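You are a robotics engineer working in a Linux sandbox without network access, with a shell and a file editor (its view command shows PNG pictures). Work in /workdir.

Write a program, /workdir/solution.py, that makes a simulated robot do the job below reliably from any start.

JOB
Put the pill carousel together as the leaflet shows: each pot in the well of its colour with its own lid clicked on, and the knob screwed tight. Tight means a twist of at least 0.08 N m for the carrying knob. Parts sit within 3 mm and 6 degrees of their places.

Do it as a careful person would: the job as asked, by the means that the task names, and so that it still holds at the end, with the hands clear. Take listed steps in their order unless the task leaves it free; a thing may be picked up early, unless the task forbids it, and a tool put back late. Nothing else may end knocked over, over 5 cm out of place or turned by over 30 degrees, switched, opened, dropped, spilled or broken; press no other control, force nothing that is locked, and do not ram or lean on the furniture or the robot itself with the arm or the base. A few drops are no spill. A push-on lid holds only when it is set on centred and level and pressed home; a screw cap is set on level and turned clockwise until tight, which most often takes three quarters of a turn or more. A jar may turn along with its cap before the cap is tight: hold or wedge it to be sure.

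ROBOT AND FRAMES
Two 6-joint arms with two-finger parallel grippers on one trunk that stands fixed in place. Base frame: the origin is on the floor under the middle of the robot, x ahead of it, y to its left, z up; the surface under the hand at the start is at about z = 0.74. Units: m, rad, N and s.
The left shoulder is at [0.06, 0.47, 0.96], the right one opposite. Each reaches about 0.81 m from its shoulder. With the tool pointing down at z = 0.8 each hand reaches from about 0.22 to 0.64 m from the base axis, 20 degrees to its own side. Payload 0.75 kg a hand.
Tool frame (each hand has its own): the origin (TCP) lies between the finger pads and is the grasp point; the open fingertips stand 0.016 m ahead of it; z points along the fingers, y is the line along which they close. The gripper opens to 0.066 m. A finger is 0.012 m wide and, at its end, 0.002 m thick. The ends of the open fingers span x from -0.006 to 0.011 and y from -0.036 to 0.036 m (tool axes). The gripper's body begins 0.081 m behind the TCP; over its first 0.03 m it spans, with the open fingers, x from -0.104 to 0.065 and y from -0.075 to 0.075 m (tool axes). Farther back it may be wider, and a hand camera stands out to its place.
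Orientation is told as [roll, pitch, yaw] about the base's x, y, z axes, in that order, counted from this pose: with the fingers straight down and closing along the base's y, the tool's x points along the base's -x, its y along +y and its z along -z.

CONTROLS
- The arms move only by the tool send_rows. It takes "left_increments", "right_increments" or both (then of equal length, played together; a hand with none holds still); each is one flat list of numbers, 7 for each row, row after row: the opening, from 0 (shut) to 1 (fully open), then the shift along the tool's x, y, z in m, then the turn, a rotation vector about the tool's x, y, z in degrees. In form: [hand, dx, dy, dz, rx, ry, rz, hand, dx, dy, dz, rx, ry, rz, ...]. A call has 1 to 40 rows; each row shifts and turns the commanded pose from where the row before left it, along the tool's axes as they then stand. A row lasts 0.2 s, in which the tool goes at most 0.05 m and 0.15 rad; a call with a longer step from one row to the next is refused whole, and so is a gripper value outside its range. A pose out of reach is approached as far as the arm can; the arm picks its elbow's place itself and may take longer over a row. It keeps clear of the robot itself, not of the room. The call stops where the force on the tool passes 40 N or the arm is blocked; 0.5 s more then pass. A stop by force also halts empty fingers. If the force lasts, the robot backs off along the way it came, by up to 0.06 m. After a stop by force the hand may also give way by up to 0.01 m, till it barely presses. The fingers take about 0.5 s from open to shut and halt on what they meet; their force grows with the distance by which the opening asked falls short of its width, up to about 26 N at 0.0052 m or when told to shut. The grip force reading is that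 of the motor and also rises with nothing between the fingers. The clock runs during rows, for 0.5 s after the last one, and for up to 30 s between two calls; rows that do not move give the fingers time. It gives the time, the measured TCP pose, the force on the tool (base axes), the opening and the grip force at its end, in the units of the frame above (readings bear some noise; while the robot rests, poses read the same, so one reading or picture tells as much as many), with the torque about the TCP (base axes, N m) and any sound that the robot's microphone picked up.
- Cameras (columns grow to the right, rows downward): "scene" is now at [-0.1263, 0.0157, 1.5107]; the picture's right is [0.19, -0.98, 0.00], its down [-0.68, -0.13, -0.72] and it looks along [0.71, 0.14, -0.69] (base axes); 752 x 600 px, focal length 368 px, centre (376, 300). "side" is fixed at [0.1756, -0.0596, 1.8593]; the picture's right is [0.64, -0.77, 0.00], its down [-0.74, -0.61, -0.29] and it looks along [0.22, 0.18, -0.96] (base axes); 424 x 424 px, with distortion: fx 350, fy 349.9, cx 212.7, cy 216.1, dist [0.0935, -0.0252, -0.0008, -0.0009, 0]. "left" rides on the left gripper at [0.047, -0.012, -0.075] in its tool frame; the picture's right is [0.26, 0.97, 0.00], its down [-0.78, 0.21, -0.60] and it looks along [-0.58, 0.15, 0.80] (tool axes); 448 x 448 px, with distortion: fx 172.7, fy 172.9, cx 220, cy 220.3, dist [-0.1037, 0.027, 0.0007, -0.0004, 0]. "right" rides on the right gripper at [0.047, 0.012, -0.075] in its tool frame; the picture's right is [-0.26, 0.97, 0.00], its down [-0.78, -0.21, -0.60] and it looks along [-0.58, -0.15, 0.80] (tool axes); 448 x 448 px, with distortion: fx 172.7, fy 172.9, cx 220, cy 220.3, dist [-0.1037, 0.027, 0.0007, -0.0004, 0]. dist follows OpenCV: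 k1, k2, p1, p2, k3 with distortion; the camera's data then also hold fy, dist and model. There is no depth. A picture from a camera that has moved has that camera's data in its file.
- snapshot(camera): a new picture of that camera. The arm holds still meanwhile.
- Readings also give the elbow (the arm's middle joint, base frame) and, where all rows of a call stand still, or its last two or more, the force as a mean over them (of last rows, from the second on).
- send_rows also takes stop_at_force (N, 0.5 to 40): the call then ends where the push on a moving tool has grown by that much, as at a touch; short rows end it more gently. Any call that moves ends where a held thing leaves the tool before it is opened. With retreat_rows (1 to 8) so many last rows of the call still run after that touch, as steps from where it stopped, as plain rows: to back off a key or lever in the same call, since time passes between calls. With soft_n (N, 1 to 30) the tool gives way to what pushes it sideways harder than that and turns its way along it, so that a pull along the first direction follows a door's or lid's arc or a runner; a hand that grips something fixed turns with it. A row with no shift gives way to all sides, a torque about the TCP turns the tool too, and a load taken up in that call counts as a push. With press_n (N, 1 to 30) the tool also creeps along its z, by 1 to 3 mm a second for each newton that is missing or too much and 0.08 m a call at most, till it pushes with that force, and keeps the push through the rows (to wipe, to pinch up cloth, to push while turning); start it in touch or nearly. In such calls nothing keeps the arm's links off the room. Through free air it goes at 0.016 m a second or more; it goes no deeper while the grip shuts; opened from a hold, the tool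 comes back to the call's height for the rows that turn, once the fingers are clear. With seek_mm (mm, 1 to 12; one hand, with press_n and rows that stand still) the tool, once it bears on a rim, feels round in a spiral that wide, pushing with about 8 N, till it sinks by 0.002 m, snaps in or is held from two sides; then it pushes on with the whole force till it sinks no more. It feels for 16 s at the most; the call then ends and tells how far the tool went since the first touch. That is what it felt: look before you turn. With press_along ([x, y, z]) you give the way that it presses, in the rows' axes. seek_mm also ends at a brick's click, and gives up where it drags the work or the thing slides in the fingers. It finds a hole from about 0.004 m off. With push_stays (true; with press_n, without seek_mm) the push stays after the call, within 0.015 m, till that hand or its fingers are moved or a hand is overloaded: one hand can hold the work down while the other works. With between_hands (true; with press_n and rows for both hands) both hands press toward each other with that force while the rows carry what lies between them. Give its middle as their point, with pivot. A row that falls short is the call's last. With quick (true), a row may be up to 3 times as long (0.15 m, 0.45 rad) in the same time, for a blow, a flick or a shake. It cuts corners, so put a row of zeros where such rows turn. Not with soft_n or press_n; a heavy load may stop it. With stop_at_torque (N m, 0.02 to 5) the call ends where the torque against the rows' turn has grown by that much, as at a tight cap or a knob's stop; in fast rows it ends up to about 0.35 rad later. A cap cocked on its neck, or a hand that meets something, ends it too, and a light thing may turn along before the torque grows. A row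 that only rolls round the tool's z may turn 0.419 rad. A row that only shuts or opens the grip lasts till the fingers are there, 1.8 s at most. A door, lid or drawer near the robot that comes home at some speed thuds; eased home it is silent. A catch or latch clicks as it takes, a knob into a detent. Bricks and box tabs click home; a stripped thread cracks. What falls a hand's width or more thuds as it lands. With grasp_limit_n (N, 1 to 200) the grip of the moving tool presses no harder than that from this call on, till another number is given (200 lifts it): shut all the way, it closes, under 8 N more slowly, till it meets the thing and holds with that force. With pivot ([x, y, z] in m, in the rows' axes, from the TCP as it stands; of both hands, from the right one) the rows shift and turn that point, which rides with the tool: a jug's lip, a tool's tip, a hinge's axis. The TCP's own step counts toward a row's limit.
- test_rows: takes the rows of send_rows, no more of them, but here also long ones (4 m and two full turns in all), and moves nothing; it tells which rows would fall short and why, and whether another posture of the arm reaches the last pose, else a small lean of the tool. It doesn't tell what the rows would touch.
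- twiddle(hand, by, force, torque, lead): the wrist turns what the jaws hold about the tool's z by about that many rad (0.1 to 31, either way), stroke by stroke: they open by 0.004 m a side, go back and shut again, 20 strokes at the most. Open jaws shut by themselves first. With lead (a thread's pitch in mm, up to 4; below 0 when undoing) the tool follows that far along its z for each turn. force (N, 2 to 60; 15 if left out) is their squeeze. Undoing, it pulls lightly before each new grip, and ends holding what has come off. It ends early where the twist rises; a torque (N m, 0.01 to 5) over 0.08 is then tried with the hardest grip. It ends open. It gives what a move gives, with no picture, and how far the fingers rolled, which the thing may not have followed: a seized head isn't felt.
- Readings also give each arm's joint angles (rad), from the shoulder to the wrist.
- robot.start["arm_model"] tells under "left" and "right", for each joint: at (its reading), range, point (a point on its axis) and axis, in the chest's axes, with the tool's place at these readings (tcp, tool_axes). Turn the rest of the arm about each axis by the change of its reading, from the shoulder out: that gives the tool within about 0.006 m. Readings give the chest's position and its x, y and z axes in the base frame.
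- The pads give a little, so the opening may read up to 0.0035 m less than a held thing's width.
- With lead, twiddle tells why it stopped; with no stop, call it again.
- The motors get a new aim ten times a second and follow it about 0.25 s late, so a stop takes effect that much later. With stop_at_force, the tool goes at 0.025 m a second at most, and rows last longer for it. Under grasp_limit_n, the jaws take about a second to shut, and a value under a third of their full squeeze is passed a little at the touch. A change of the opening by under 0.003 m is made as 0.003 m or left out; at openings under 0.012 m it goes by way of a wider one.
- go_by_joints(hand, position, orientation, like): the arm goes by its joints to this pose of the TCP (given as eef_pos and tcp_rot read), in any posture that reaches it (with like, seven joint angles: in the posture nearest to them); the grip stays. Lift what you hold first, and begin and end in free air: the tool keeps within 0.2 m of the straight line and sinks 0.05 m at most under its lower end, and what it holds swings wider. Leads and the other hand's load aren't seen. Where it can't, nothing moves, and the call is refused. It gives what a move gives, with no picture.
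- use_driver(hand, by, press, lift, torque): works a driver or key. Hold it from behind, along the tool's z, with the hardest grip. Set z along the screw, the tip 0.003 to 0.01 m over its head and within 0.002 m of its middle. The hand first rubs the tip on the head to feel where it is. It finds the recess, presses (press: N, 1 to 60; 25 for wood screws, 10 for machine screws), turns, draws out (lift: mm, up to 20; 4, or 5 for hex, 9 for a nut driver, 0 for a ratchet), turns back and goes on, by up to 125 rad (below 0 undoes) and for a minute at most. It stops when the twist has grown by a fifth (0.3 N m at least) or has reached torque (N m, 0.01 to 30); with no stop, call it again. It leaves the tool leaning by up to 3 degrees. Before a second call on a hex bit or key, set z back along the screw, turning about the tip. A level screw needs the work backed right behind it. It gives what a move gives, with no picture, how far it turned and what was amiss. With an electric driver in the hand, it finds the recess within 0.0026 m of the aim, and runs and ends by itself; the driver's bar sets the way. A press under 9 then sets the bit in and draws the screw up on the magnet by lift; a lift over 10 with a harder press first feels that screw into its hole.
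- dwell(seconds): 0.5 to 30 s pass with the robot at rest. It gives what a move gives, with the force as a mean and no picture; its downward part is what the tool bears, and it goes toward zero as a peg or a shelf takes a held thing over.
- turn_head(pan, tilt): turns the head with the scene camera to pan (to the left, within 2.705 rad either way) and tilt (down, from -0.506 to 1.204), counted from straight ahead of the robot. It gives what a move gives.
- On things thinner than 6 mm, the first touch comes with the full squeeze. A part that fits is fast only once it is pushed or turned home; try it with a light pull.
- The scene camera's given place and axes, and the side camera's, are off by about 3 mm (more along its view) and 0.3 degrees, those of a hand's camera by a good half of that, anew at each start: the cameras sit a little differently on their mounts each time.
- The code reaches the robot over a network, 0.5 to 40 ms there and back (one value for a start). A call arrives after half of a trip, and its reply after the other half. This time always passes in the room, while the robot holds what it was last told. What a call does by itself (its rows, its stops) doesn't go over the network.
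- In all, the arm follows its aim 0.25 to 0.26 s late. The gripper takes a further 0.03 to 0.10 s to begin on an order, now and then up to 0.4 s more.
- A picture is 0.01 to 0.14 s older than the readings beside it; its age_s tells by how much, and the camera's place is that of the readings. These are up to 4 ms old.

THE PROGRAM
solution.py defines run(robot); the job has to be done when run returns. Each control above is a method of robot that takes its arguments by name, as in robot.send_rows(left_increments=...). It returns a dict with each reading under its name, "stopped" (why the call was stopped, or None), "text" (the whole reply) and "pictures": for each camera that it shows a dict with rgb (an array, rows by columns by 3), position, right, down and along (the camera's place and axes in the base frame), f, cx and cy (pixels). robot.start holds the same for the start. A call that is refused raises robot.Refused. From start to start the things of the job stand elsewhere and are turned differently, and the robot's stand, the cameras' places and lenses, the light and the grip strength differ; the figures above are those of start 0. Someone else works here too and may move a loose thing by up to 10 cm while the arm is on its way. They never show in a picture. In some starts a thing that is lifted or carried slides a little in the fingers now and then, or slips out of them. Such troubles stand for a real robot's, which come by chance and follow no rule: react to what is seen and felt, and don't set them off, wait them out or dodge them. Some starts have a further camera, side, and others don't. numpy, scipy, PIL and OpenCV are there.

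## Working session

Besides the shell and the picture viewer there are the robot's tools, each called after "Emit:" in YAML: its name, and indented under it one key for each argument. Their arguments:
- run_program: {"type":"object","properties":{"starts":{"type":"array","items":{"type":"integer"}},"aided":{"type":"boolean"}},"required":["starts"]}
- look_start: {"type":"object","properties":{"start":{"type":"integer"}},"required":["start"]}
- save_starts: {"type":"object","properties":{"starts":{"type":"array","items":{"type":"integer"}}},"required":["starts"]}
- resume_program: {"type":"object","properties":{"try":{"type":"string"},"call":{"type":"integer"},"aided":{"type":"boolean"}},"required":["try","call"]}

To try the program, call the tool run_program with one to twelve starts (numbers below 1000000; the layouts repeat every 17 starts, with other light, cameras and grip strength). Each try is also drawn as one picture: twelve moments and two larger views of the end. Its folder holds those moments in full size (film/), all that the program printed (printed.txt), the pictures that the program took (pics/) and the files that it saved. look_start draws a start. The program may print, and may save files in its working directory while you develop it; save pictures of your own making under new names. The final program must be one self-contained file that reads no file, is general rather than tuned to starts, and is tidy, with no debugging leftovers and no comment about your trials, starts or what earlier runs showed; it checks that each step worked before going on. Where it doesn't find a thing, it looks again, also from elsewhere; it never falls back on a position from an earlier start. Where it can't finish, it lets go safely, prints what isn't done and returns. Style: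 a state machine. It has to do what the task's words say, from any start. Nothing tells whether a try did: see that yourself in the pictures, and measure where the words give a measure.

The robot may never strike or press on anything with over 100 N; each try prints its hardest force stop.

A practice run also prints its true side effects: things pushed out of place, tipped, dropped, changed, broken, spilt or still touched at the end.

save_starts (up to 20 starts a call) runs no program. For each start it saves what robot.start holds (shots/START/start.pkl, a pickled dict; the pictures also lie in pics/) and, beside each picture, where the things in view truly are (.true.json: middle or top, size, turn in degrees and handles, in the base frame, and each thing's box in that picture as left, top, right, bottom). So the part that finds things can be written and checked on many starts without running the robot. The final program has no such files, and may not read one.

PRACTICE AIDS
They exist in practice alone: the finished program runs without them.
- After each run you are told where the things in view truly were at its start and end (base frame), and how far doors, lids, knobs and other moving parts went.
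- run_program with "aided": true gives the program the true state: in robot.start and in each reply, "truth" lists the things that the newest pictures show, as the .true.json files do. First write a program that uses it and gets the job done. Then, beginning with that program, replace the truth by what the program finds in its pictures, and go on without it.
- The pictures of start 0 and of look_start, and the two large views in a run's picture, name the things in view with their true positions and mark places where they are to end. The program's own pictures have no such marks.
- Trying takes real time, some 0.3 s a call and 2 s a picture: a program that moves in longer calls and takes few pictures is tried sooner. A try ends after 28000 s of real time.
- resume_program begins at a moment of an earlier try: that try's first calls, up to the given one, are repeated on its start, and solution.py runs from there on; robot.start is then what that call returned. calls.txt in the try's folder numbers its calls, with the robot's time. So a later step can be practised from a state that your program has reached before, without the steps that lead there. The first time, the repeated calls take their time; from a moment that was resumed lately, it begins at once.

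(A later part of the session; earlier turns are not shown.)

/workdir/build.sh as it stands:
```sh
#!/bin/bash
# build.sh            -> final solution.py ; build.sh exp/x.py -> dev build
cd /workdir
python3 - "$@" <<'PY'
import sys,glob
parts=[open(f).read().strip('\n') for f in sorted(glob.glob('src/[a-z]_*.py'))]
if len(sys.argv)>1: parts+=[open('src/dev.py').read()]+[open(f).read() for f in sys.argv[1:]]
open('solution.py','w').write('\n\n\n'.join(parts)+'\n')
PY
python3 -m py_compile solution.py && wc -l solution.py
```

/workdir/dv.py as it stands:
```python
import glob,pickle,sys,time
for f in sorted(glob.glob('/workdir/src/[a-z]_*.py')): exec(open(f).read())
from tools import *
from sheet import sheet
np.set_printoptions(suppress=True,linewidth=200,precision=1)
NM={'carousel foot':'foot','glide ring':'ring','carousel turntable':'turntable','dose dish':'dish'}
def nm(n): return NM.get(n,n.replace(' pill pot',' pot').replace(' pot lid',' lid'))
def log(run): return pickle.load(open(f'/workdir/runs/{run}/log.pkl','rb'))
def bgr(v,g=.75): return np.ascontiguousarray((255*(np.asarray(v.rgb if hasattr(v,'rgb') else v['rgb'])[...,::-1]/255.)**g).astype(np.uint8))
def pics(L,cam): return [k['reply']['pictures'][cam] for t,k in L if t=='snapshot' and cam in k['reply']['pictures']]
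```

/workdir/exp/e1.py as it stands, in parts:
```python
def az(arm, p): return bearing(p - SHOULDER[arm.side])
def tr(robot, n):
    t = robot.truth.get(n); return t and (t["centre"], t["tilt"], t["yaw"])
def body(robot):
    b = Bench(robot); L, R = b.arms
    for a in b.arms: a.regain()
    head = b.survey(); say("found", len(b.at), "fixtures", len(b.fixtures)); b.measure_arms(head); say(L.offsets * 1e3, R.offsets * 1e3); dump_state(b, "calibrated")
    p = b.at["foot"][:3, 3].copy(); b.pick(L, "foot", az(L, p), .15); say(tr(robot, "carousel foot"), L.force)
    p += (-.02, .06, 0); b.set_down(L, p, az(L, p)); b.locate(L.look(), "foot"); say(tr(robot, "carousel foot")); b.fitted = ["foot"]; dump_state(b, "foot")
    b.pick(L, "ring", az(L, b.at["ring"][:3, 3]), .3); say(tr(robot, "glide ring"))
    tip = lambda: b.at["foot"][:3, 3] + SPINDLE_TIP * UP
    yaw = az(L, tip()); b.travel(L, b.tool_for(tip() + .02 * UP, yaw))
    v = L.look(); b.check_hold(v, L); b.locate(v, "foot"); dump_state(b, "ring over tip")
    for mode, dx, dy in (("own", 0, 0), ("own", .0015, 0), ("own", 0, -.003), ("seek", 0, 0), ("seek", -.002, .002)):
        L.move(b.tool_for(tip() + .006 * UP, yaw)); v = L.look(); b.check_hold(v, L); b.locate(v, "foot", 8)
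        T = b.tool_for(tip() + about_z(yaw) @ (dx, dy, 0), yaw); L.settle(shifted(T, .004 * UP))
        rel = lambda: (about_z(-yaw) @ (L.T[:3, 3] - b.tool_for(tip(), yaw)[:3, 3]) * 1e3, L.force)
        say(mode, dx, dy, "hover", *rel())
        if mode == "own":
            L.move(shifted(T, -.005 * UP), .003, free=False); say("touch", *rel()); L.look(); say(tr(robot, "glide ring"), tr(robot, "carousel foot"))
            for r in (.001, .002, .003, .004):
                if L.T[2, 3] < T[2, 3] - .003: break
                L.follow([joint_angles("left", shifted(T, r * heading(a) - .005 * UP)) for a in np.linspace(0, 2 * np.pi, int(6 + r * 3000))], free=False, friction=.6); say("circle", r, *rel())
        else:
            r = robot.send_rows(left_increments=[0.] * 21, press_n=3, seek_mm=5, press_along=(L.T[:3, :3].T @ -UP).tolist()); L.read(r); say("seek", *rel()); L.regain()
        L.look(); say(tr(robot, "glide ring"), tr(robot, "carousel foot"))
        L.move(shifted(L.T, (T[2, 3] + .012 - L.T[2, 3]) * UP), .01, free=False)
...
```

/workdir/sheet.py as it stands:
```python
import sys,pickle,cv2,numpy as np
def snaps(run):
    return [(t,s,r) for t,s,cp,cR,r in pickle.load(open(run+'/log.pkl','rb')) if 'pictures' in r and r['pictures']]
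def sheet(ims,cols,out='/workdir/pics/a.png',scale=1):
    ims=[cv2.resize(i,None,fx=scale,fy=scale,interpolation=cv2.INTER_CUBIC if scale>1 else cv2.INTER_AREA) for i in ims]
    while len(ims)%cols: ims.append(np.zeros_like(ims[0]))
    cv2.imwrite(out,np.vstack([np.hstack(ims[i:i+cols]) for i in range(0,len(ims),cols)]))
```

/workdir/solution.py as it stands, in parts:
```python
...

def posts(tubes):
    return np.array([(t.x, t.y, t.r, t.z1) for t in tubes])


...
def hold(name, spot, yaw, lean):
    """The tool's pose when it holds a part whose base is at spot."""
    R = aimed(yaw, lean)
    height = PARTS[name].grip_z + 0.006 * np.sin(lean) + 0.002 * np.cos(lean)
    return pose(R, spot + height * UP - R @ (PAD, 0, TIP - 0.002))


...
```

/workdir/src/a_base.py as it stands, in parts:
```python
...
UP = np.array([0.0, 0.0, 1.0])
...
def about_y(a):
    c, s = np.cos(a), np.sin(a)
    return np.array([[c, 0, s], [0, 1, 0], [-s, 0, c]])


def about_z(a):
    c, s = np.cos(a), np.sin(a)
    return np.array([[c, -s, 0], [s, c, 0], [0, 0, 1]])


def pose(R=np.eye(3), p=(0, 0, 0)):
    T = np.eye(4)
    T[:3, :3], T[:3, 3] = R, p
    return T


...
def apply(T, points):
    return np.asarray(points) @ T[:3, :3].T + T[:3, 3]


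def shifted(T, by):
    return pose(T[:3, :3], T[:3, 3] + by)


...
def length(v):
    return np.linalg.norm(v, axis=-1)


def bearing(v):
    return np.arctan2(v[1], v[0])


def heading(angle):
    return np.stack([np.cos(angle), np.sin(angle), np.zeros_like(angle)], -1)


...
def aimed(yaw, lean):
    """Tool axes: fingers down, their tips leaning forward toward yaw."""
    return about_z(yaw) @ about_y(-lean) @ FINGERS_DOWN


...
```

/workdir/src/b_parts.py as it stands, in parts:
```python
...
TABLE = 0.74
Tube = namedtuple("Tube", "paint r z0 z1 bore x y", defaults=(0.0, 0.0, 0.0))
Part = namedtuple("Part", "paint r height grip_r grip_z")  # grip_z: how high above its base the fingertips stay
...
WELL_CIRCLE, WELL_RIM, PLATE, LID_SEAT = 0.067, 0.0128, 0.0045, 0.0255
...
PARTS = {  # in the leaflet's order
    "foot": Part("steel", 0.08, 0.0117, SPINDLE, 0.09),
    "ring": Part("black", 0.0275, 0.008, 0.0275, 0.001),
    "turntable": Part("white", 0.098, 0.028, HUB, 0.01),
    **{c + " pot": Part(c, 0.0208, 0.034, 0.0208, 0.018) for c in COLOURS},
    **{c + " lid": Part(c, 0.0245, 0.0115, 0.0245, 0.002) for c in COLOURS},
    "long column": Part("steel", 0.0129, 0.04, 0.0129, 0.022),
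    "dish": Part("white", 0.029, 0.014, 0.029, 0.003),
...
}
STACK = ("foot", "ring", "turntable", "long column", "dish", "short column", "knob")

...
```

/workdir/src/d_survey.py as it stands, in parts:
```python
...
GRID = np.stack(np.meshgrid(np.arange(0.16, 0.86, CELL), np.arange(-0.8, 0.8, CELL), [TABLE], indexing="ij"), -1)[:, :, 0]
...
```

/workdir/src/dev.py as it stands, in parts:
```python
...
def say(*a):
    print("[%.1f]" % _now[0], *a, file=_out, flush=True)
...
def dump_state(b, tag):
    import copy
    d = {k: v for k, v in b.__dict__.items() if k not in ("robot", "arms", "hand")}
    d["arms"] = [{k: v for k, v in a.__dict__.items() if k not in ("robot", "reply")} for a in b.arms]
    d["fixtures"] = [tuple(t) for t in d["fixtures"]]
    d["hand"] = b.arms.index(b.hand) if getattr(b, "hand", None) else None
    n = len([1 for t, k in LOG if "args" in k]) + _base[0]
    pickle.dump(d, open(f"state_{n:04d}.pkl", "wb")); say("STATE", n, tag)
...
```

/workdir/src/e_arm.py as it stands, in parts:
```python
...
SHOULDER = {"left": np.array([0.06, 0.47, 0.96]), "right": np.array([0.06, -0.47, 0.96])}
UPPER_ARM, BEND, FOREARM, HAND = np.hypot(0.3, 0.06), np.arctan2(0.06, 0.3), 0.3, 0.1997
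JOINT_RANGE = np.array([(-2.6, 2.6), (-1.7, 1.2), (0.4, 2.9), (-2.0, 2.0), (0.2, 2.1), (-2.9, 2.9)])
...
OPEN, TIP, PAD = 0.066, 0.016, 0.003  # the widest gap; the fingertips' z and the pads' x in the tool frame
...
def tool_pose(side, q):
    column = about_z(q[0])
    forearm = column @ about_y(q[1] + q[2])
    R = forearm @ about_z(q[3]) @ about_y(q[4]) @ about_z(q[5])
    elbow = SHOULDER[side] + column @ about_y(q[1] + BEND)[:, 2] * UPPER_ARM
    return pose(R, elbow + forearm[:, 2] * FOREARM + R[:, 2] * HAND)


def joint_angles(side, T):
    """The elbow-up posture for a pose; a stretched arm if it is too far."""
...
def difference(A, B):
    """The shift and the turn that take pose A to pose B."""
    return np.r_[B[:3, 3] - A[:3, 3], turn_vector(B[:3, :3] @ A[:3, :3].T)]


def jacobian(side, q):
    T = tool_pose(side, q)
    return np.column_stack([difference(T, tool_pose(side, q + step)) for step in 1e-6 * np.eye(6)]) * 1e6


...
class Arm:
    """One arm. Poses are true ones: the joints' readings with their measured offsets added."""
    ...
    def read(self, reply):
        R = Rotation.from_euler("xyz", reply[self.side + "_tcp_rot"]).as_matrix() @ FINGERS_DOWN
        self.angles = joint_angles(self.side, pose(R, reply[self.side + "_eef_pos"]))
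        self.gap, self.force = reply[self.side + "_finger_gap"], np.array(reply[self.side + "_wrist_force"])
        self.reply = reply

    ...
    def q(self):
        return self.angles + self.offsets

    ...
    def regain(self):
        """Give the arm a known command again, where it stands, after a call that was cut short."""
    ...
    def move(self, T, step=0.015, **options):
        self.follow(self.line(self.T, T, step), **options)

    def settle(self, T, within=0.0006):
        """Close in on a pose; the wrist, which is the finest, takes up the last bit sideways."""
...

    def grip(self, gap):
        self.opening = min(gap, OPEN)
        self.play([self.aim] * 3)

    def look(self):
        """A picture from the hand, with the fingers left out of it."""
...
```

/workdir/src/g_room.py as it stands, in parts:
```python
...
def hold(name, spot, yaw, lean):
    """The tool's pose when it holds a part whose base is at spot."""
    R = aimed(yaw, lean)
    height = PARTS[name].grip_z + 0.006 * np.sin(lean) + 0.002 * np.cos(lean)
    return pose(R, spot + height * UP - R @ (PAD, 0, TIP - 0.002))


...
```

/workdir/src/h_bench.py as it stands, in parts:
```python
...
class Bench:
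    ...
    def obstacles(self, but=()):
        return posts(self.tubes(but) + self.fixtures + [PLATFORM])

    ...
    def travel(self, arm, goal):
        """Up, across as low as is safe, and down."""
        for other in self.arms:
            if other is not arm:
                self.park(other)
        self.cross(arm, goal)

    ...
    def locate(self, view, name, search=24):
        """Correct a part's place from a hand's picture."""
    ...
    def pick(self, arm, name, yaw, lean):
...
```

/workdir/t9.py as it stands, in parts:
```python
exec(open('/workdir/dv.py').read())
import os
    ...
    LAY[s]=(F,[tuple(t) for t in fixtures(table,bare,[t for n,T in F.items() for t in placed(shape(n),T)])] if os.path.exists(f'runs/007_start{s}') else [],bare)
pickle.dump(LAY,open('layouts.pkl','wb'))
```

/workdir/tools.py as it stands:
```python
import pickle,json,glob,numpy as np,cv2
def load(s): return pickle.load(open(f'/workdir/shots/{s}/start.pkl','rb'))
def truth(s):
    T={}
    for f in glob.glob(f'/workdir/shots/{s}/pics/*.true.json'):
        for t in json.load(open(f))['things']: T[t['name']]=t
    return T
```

View /workdir/start0/pics/000_scene.png

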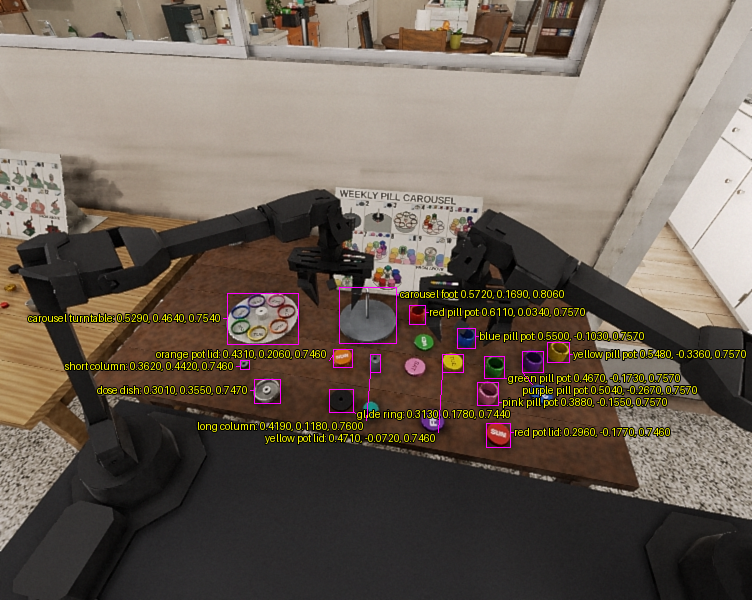

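```bash
cd /workdir && cat > t11.py <<'E'
exec(open('/workdir/dv.py').read())
LAY=pickle.load(open('layouts.pkl','rb'))
import cv2
tiles=[]
for s,(F,fx,bare) in LAY.items():
    f=F['foot'][:3,3]
    d=lambda p,side: length((p-SHOULDER[side])[:2])
    print(s,'foot (%.2f,%.2f) L%.2f R%.2f'%(f[0],f[1],d(f,'left'),d(f,'right')),'| parts not L<.70:',sum(d(T[:3,3],'left')>.70 for n,T in F.items()),'not R<.70:',sum(d(T[:3,3],'right')>.70 for n,T in F.items()),'max min %.2f'%max(min(d(T[:3,3],'left'),d(T[:3,3],'right')) for n,T in F.items() if n!='foot'), 'min min %.2f'%min(min(d(T[:3,3],'left'),d(T[:3,3],'right')) for n,T in F.items()), 'tt (%.2f,%.2f) L%.2f'%(*F['turntable'][:2,3],d(F['turntable'][:3,3],'left')))
    im=np.full((300,480,3),255,np.uint8); S=340
    P=lambda x,y:(int(240-y*S),int(300-x*S))
    for x,y,_ in GRID[bare][::7]: im[P(x,y)[1]%300,P(x,y)[0]%480]=(170,190,210)
    for t in fx: cv2.circle(im,P(t[5],t[6]),3,(0,0,0),-1)
    col={'red':(0,0,255),'orange':(0,140,255),'yellow':(0,220,220),'green':(0,160,0),'blue':(255,0,0),'purple':(160,0,120),'pink':(180,130,255),'steel':(120,120,120),'white':(200,200,200),'black':(0,0,0),'teal':(150,150,0)}
    for n,T in F.items(): cv2.circle(im,P(*T[:2,3]),int(PARTS[n].r*S),col[PARTS[n].paint],2 if 'pot' in n else -1)
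    for side in SHOULDER:
        for r in (.6,.72): cv2.circle(im,P(*SHOULDER[side][:2]),int(r*S),(0,0,0),1)
    cv2.putText(im,str(s),(5,20),0,.7,(0,0,0),2); tiles.append(im)
tiles+=[tiles[0]*0]*3
cv2.imwrite('pics/a.png',np.vstack([np.hstack(tiles[i:i+4]) for i in range(0,20,4)]))
E
python3 t11.py
```

```text
0 foot (0.57,0.17) L0.59 R0.82 | parts not L<.70: 8 not R<.70: 6 max min 0.70 min min 0.27 tt (0.53,0.46) L0.47
1 foot (0.53,0.03) L0.64 R0.69 | parts not L<.70: 13 not R<.70: 3 max min 0.63 min min 0.28 tt (0.52,0.30) L0.49
2 foot (0.51,-0.04) L0.68 R0.63 | parts not L<.70: 13 not R<.70: 4 max min 0.67 min min 0.30 tt (0.53,0.26) L0.52
3 foot (0.49,-0.10) L0.71 R0.57 | parts not L<.70: 14 not R<.70: 2 max min 0.69 min min 0.25 tt (0.54,0.20) L0.55
4 foot (0.44,0.04) L0.57 R0.63 | parts not L<.70: 13 not R<.70: 2 max min 0.69 min min 0.23 tt (0.49,0.27) L0.48
5 foot (0.48,0.18) L0.51 R0.78 | parts not L<.70: 8 not R<.70: 7 max min 0.74 min min 0.25 tt (0.56,0.42) L0.50
6 foot (0.51,0.13) L0.56 R0.75 | parts not L<.70: 11 not R<.70: 5 max min 0.69 min min 0.26 tt (0.51,0.36) L0.46
7 foot (0.44,0.04) L0.58 R0.63 | parts not L<.70: 11 not R<.70: 5 max min 0.71 min min 0.27 tt (0.43,0.37) L0.39
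8 foot (0.54,-0.03) L0.69 R0.65 | parts not L<.70: 13 not R<.70: 5 max min 0.71 min min 0.32 tt (0.56,0.32) L0.53
9 foot (0.49,0.08) L0.58 R0.70 | parts not L<.70: 10 not R<.70: 4 max min 0.64 min min 0.24 tt (0.52,0.38) L0.47
10 foot (0.48,0.14) L0.53 R0.74 | parts not L<.70: 10 not R<.70: 4 max min 0.64 min min 0.19 tt (0.44,0.38) L0.39
11 foot (0.50,-0.04) L0.68 R0.62 | parts not L<.70: 14 not R<.70: 4 max min 0.66 min min 0.23 tt (0.54,0.22) L0.54
12 foot (0.52,-0.03) L0.68 R0.64 | parts not L<.70: 13 not R<.70: 4 max min 0.68 min min 0.27 tt (0.49,0.18) L0.52
13 foot (0.57,0.07) L0.65 R0.75 | parts not L<.70: 10 not R<.70: 8 max min 0.71 min min 0.22 tt (0.51,0.41) L0.45
14 foot (0.57,0.07) L0.65 R0.75 | parts not L<.70: 13 not R<.70: 4 max min 0.67 min min 0.23 tt (0.53,0.33) L0.49
15 foot (0.48,-0.02) L0.65 R0.61 | parts not L<.70: 13 not R<.70: 4 max min 0.73 min min 0.27 tt (0.51,0.27) L0.50
16 foot (0.43,0.01) L0.58 R0.61 | parts not L<.70: 12 not R<.70: 5 max min 0.68 min min 0.21 tt (0.48,0.37) L0.44
```

View /workdir/pics/a.png

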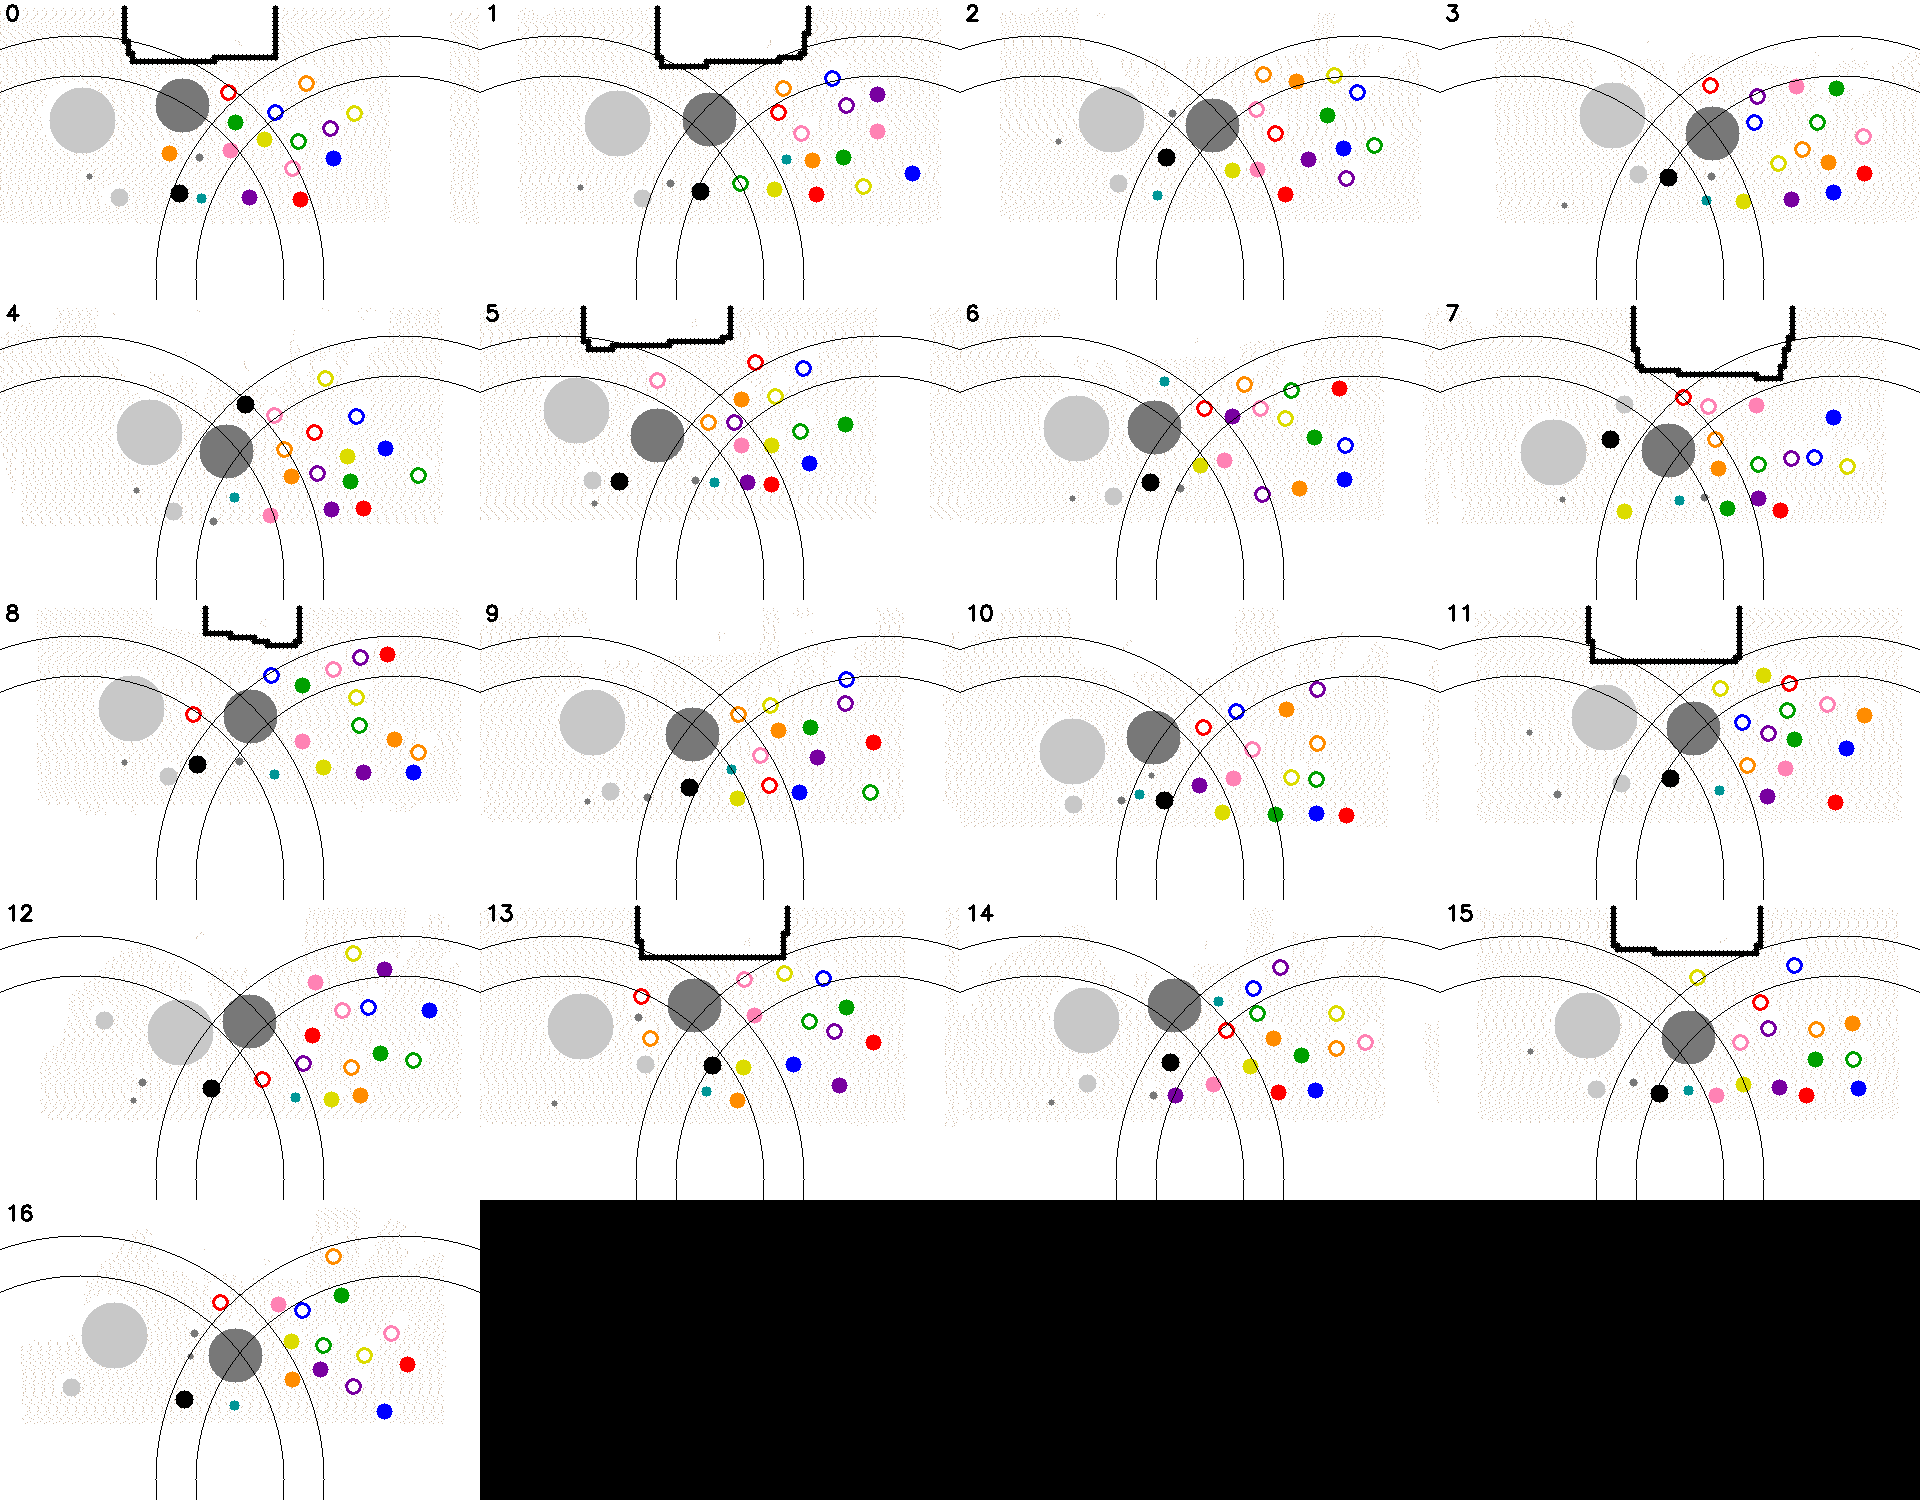

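```bash
cd /workdir && sed -i 's/"foot": Part("steel", 0.08, 0.0117, SPINDLE, 0.09)/"foot": Part("steel", 0.08, 0.0117, SPINDLE, 0.075)/' src/b_parts.py && python3 - <<'E'
s=open('exp/e1.py').read()
a=s.index('    p = b.at["foot"]'); z=s.index('    b.pick(L, "ring"')
s=s[:a]+'''    p = b.at["foot"][:3, 3].copy(); b.hand = L; yaw = az(L, p); lean = .2
    L.opening = .04; T = hold("foot", p, yaw, lean); b.travel(L, shifted(T, .075 * UP)); b.locate(L.look(), "foot"); p = b.at["foot"][:3, 3].copy()
    T = hold("foot", p, yaw, lean); L.move(T); L.settle(T, .001); L.grip(0); L.look(); say("gap", L.gap, tr(robot, "carousel foot"), L.force)
    goal = p + (-.0, .065, 0); d = (goal - p) / length(goal - p); T2 = hold("foot", goal, az(L, goal), lean)
    L.move(T2, .008, push=5 * UP + 3 * d); L.look(); say("dragged", difference(L.T, T2) * 1e3, tr(robot, "carousel foot"), L.force)
    L.regain(); L.grip(.04); b.at["foot"] = pose(p=goal); b.locate(L.look(), "foot"); say(tr(robot, "carousel foot")); L.move(shifted(L.T, .08 * UP)); b.locate(L.look(), "foot"); b.fitted = ["foot"]; dump_state(b, "foot")
'''+s[z:]
open('exp/e1.py','w').write(s)
E
./build.sh exp/e1.py
```

```text
1018 solution.py
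```

Emit:
run_program:
  starts: [9]
  aided: true

```text
start 9: the program ran to its end; ended at 195 s after 108 calls; force stops 0; side effects: pcar glide is still touched; picture: runs/010_start9/film.png
truly, at the start (base frame, m): carousel foot middle [0.487, 0.081, 0.806], turned 180.0 degrees; glide ring middle [0.332, 0.089, 0.744], turned 49.0 degrees; carousel turntable middle [0.521, 0.376, 0.754], turned -117.0 degrees; red pill pot middle [0.336, -0.146, 0.757], turned 145.0 degrees; orange pill pot middle [0.545, -0.054, 0.757], turned 95.0 degrees; yellow pill pot middle [0.571, -0.149, 0.757], turned -53.0 degrees; green pill pot middle [0.315, -0.443, 0.757], turned 167.0 degrees; blue pill pot middle [0.65, -0.372, 0.757], turned -29.0 degrees; purple pill pot middle [0.578, -0.369, 0.757], turned -89.0 degrees; pink pill pot middle [0.424, -0.118, 0.757], turned 43.0 degrees; long column middle [0.302, 0.212, 0.76], turned 58.0 degrees; dose dish middle [0.319, 0.321, 0.747], turned 65.0 degrees; short column middle [0.29, 0.39, 0.746], turned 73.0 degrees; red pot lid middle [0.463, -0.45, 0.746], turned 131.0 degrees; orange pot lid middle [0.5, -0.171, 0.746], turned -96.0 degrees; yellow pot lid middle [0.3, -0.05, 0.746], turned -19.0 degrees
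truly, at the end (base frame, m): carousel foot middle [0.488, 0.144, 0.806], turned -175.0 degrees; glide ring middle [0.488, 0.144, 0.887], turned 65.0 degrees; carousel turntable middle [0.521, 0.376, 0.754], turned -117.0 degrees; red pill pot middle [0.336, -0.146, 0.757], turned 145.0 degrees; orange pill pot middle [0.545, -0.054, 0.757], turned 95.0 degrees; yellow pill pot middle [0.571, -0.149, 0.757], turned -53.0 degrees; green pill pot middle [0.315, -0.443, 0.757], turned 167.0 degrees; blue pill pot middle [0.65, -0.372, 0.757], turned -29.0 degrees; purple pill pot middle [0.578, -0.369, 0.757], turned -89.0 degrees; pink pill pot middle [0.424, -0.118, 0.757], turned 43.0 degrees; long column middle [0.302, 0.212, 0.76], turned 58.0 degrees; dose dish middle [0.319, 0.321, 0.747], turned 65.0 degrees; short column middle [0.29, 0.39, 0.746], turned 73.0 degrees; red pot lid middle [0.463, -0.45, 0.746], turned 131.0 degrees; orange pot lid middle [0.5, -0.171, 0.746], turned -96.0 degrees; yellow pot lid middle [0.3, -0.05, 0.746], turned -19.0 degrees
```

```bash
cd /workdir && cat runs/010_start9/dev.txt | cut -c1-330
```

```text
[11.6] found 21 fixtures 59
[55.2] [ 26.19 -15.5   19.88 -45.25 -17.04  39.95] [ 22.26   4.65  -9.48 -45.8  -26.44 -53.43]
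[55.2] STATE 27 calibrated
[71.2] locate foot q 1.00 [ 0.9   0.06 -0.9  -2.57  0.43 -0.33] z 0.7390969934674285
[74.9] gap 0.0076 ([0.487, 0.08, 0.805], 0, 180.0) [ 3.  -4.3  6.3]
[78.3] dragged [ 0.02  0.28  1.14 -6.99 -2.59  5.23] ([0.488, 0.144, 0.806], 0, -175.0) [ 13.  -12.1  -8.6]
[80.8] locate foot q 0.69 [  -0.25   -0.21    2.1    -2.65    0.61 -121.48] z 0.7411938098420935
[80.8] ([0.488, 0.144, 0.806], 0, -175.0)
[83.3] locate foot q 1.00 [  0.25  -0.24  -0.93  -0.75   1.02 -51.44] z 0.7402676827276716
[83.3] STATE 40 foot
[87.1] locate ring q 0.87 [ 2.41  0.24 -1.09  1.02  1.    0.45] z 0.7389126052374607
[92.9] locate ring q 0.60 [ 2.18 -2.16 -1.93  1.22  1.73  1.27] z 0.7369778854914686
[92.9] grasp miss [  2.36  -1.92  -3.84   3.4   -1.31 -17.85]
[94.3] gap 0.0536 0.055 26.8
[95.8] in hand ring q 0.85 [-2.45  1.01 -0.88  2.43 19.97  4.03]
[95.8] ([0.336, 0.086, 0.775], 1, 48.0)
[99.5] in hand ring q 0.59 [ 1.4   0.29 -2.52  1.79 22.93 -2.52]
[99.5] locate foot q 0.99 [-0.07 -0.11 -1.09 -1.85  0.51 33.31] z 0.7391749543556696
[99.5] STATE 53 ring over tip
[100.7] in hand ring q 0.55 [ 0.88 -0.29 -0.92  6.72 -0.67 -1.97]
[100.7] locate foot q 1.00 [ 0.76  0.03 -0.23 -2.35  0.66  0.45] z 0.7389476171699233
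[101.7] own 0 0 hover [-0.36  0.45  4.05] [-6.8  5.1  0.3]
[103.4] touch [2.78 0.14 2.01] [ 1.8 -1.1 12.9]
[103.4] ([0.49, 0.142, 0.875], 4, 66.0) ([0.488, 0.144, 0.805], 0, -175.0)
[106.0] circle 0.001 [ 3.05 -0.04  2.02] [-9.6  7.5  5.1]
[109.1] circle 0.002 [4.06 0.1  1.9 ] [-2.4  1.1  9.1]
[112.8] circle 0.003 [ 4.81 -0.31  2.15] [ 6.2 -5.   1. ]
[117.1] circle 0.004 [ 1.04  1.57 -6.66] [ 4.7 -5.  -2.7]
[117.1] ([0.489, 0.144, 0.867], 3, 65.0) ([0.488, 0.144, 0.806], 0, -175.0)
[119.4] in hand ring q 0.51 [-0.35  0.26  0.38  3.37  2.41 -2.59]
[119.4] locate foot q 1.00 [-0.53  0.23  0.13 -2.04  0.81  0.87] z 0.7390776020205416
[123.2] own 0.0015 0 hover [ 2.82 -0.04  5.36] [ 5.1 -4.8 -4.2]
[125.1] touch [5.3  0.02 1.52] [ 1.5 -1.1 13.9]
[125.1] ([0.49, 0.14, 0.875], 4, 65.0) ([0.488, 0.144, 0.805], 0, -175.0)
[127.7] circle 0.001 [4.39 0.01 1.51] [-9.6  6.9  5.4]
[130.8] circle 0.002 [ 5.07 -0.15  1.64] [-4.9  4.   6.9]
[134.7] circle 0.003 [ 2.37  1.69 -7.05] [ 1.7 -2.3 -3.9]
[134.7] ([0.489, 0.144, 0.867], 3, 65.0) ([0.488, 0.144, 0.806], 0, -175.0)
[136.9] in hand ring q 0.48 [ 0.09 -0.32  0.21  2.66 -0.5  -0.93]
[136.9] locate foot q 1.00 [ 0.28 -0.56  0.04 -1.8   0.91 -2.38] z 0.7391194995750073
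[140.7] own 0 -0.003 hover [-0.25 -3.56  2.94] [ 0.3 -0.2 -5.9]
[142.4] touch [ 1.83 -3.55  0.94] [ 0.7 -0.5 11.5]
[142.4] ([0.486, 0.139, 0.875], 4, 66.0) ([0.488, 0.144, 0.805], 0, -175.0)
[144.9] circle 0.001 [ 2.46 -3.71  1.05] [-8.7  5.7  5.5]
[148.1] circle 0.002 [ 3.79 -3.73  1.2 ] [-9.7  7.   5.7]
[151.8] circle 0.003 [ 4.18 -3.56  1.32] [ 9.2 -7.8  0.7]
[156.1] circle 0.004 [ 4.43 -5.48  0.93] [ 4.  -4.  -0.1]
[156.1] ([0.487, 0.136, 0.875], 4, 65.0) ([0.488, 0.144, 0.806], 0, -175.0)
[158.3] in hand ring q 0.53 [ 0.3   0.04 -0.5  -1.72  3.02  0.7 ]
[158.3] locate foot q 1.00 [-0.13  0.37 -0.15 -1.95  0.92  1.24] z 0.7389657506981331
[162.1] seek 0 0 hover [0.23 0.46 2.68] [0.1 0.2 2.1]
[171.8]    >> send_rows None ['the left tool went since the first touch: [-0.0012, 0.0023, -0.0452]']
[171.8] seek [ -0.09   1.66 -43.26] [ 3.2 -4.1  4.5]
[172.5] ([0.488, 0.145, 0.83], 4, 66.0) ([0.488, 0.144, 0.806], 0, -175.0)
[176.0] in hand ring q 0.57 [-0.37  0.21  0.17  1.84  9.24 -0.88]
[176.0] locate foot q 0.99 [ 0.13  0.32  0.22 -1.54  1.11 -0.99] z 0.7391850704197874
[176.9] seek -0.002 0.002 hover [-2.2   2.27  4.82] [11.1 -8.6 -2.4]
[191.3]    >> send_rows None ['the left tool went since the first touch: [-0.0003, -0.0001, -0.0476]']
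[191.3] seek [  0.51   2.01 -57.74] [ 3.1 -2.6  3.7]
[192.0] ([0.488, 0.145, 0.816], 6, 65.0) ([0.488, 0.144, 0.806], 0, -175.0)
```

```bash
cd /workdir && cat > m13.py <<'E'
exec(open('/workdir/dv.py').read())
L=log('010_start9');P=pics(L,'left');print(len(P))
ims=[bgr(p,.6) for p in P[10:16]]
cv2.imwrite('pics/a.png',np.vstack([np.hstack(ims[:3]),np.hstack(ims[3:6])]))
E
python3 m13.py
```

```text
27
```

View /workdir/pics/a.png

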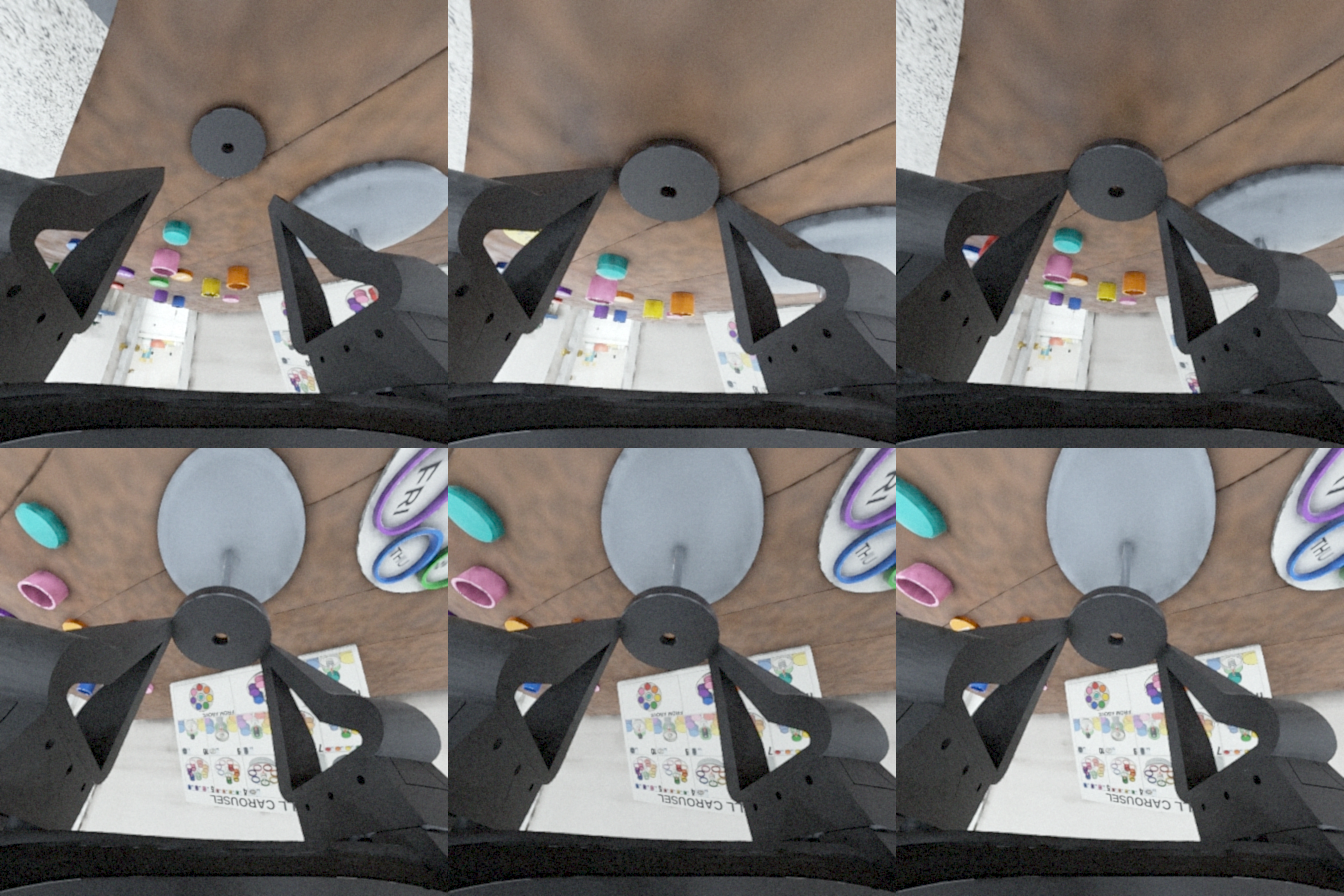

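```bash
cd /workdir
python3 - <<'E'
import re
s=open('src/e_arm.py').read()
s=s.replace('''    def grip(self, gap):''','''    def press(self, force, rows=3, **options):
        """Push straight down with this force. Returns what the robot tells of it."""
        down = jacobian(self.side, self.angles)[:3] @ np.linalg.solve(jacobian(self.side, self.q), np.r_[-UP, 0, 0, 0])
        along = down @ tool_pose(self.side, self.aim)[:3, :3] / length(down)
        self.read(self.robot.send_rows(**{self.side + "_increments": [self.opening / OPEN, 0, 0, 0, 0, 0, 0] * rows},
                                       press_n=force, press_along=along.tolist(), **options))
        told, self.pressed = self.reply["text"], self.T
        self.regain()
        return told

    def grip(self, gap):''')
open('src/e_arm.py','w').write(s)

s=open('src/g_room.py').read()
s=s.replace('''def posts(tubes):''','''def forearm_points(side, q):
    """The underside of the forearm."""
    axes = about_z(q[0]) @ about_y(q[1] + q[2])
    wrist = apply(tool_pose(side, q), (0, 0, -HAND))
    return wrist + block((0, 0), (-0.03, 0.03), (-0.24, 0), 0.03) @ axes.T - 0.035 * UP


def posts(tubes):''')
s=s.replace('''    return pose(R, spot + height * UP - R @ (PAD, 0, TIP - 0.002))''','''    return pose(R, spot + height * UP - R @ (0 if name == "knob" else PAD, 0, TIP - 0.002))''')
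open('src/g_room.py','w').write(s)

s=open('src/b_parts.py').read()
s=s.replace('''    "long column": Part(''','''    "long column": Part(''')
s=s.replace('''STACK = (''','''WELL = Part("", 0.0255, WELL_RIM - PLATE, 0.0255, 0.002)  # an empty well, as something to take hold of
STACK = (''')
open('src/b_parts.py','w').write(s)
E
cat > src/g_room.py <<'E'
# ---------------------------------------------------------------- room for the hand

PLATFORM = Tube("", 10, 0, 0.835, 0, -9.82, 0)  # the robot's own stand


def block(x, y, z, step=0.012):
    """Points that fill a box."""
    return np.array(list(itertools.product(*(np.linspace(a, b, 2 + int((b - a) / step)) for a, b in (x, y, z)))))


def finger_points():
    """One finger, from its pad outward."""
    back = np.linspace(0, 0.072, 13)
    near, far = np.interp(back, (0, 0.072), (0.011, 0.033)), np.interp(back, (0, 0.072), (-0.004, -0.024))
    thick = np.interp(back, (0, 0.045, 0.072), (0.0025, 0.022, 0.03))
    return np.vstack([np.c_[x, y, TIP - back] for x in (near, (near + far) / 2, far) for y in (0 * thick, thick)])


BODY = np.vstack([block((-0.025, 0.025), (-0.076, 0.076), (-0.09, -0.07), 0.011),
                  block((-0.11, -0.035), (-0.03, 0.03), (-0.13, -0.085), 0.016),
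                  block((0.04, 0.066), (-0.024, 0.024), (-0.09, -0.068)),
                  block((-0.035, 0.035), (-0.035, 0.035), (-0.23, -0.1), 0.024)])
FINGER_POINTS = finger_points()
FOREARM_POINTS = block((0.035, 0.035), (-0.03, 0.03), (-0.24, 0), 0.03)


def hand_points(gap):
    finger = FINGER_POINTS + (0, gap / 2, 0)
    return np.vstack([finger, finger * (1, -1, 1), BODY])


def arm_points(side, q, hand):
    """Where the points of the hand and the forearm's underside are at these joint angles."""
    T = tool_pose(side, q)
    forearm = pose(about_z(q[0]) @ about_y(q[1] + q[2]), apply(T, (0, 0, -HAND)))
    return np.vstack([apply(T, hand), apply(forearm, FOREARM_POINTS)])


def posts(tubes):
    return np.array([(t.x, t.y, t.r, t.z1) for t in tubes])


def clearance(points, obstacles):
    """The least distance from these points to the posts, which reach down to the floor."""
    points = points[points[:, 2] < obstacles[:, 3].max() + 0.04]
    low, high = points.min(0, initial=9) - 0.04, points.max(0, initial=-9) + 0.04
    x, y, r, top = obstacles[(obstacles[:, 3] > low[2])
                             & np.all((obstacles[:, :2] + obstacles[:, 2:3] > low[:2])
                                      & (obstacles[:, :2] - obstacles[:, 2:3] < high[:2]), 1)].T
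    beside = np.hypot(points[:, :1] - x, points[:, 1:2] - y) - r
    return float(np.maximum(beside, points[:, 2:] - top).min(initial=0.04))


def hold(part, spot, yaw, lean):
    """The tool's pose when it holds a part whose base is at spot."""
    R = aimed(yaw, lean)
    height = part.grip_z + 0.006 * np.sin(lean) + 0.002 * np.cos(lean)
    return pose(R, spot + height * UP - R @ (0 if part == PARTS["knob"] else PAD, 0, TIP - 0.002))


def around(side, out, inward, z, lean=0.0, twist=0.0):
    """A tool pose told from a shoulder: how far out, and how far round toward the other arm."""
    sign = 1 if side == "right" else -1
    return pose(aimed(sign * (inward + twist), lean), SHOULDER[side] * (1, 1, 0) + out * heading(sign * inward) + z * UP)


def raised(arm, T, z):
    """T lifted to the height z, and drawn in toward the shoulder if the arm needs that."""
    T = shifted(T, max(0, z - T[2, 3]) * UP)
    while joint_angles(arm.side, T)[2] - arm.offsets[2] < JOINT_RANGE[2, 0]:
        T = shifted(T, -0.004 * heading(bearing(T[:3, 3] - SHOULDER[arm.side])))
    return T
E
cat > t12.py <<'E'
exec(open('/workdir/dv.py').read())
class A:
    def __init__(s,side): s.side=side; s.offsets=np.zeros(6)
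    reaches=Arm.reaches
a=A('right')
for name,z in (('red lid',0),('red pot',0),('red pot',.05),('red pot',.075),('knob',.145),('turntable',.145)):
    out=[]
    for lean in (0,.1,.2,.3,.4,.5,.6,.7,.8,.9):
        ds=[d for d in np.arange(.15,.8,.005) if a.reaches(hold(PARTS[name],SHOULDER['right']*(1,1,0)+d*heading(.8)+(TABLE+z)*UP,.8,lean))]
        out.append('%.2f-%.3f'%(min(ds),max(ds)) if ds else '-')
    print(name,z,out)
E
python3 t12.py
```

```text
red lid 0 ['0.15-0.590', '0.23-0.610', '0.30-0.635', '0.38-0.655', '0.45-0.670', '0.53-0.690', '0.59-0.705', '0.65-0.715', '0.70-0.730', '0.74-0.735']
red pot 0 ['0.15-0.595', '0.17-0.615', '0.27-0.635', '0.35-0.655', '0.43-0.675', '0.51-0.690', '0.58-0.710', '0.64-0.720', '0.69-0.735', '0.73-0.740']
red pot 0.05 ['0.15-0.595', '0.15-0.615', '0.16-0.635', '0.18-0.660', '0.33-0.680', '0.44-0.700', '0.53-0.715', '0.60-0.730', '0.67-0.745', '0.72-0.760']
red pot 0.075 ['0.15-0.590', '0.15-0.610', '0.15-0.635', '0.17-0.655', '0.19-0.675', '0.22-0.695', '0.49-0.715', '0.58-0.735', '0.65-0.750', '0.70-0.760']
knob 0.145 ['0.15-0.585', '0.15-0.605', '0.15-0.625', '0.15-0.650', '0.15-0.670', '0.16-0.690', '0.20-0.710', '0.23-0.730', '0.59-0.750', '0.67-0.765']
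turntable 0.145 ['0.15-0.580', '0.15-0.600', '0.15-0.620', '0.15-0.645', '0.15-0.665', '0.15-0.685', '0.18-0.705', '0.22-0.725', '0.58-0.745', '0.66-0.760']
```

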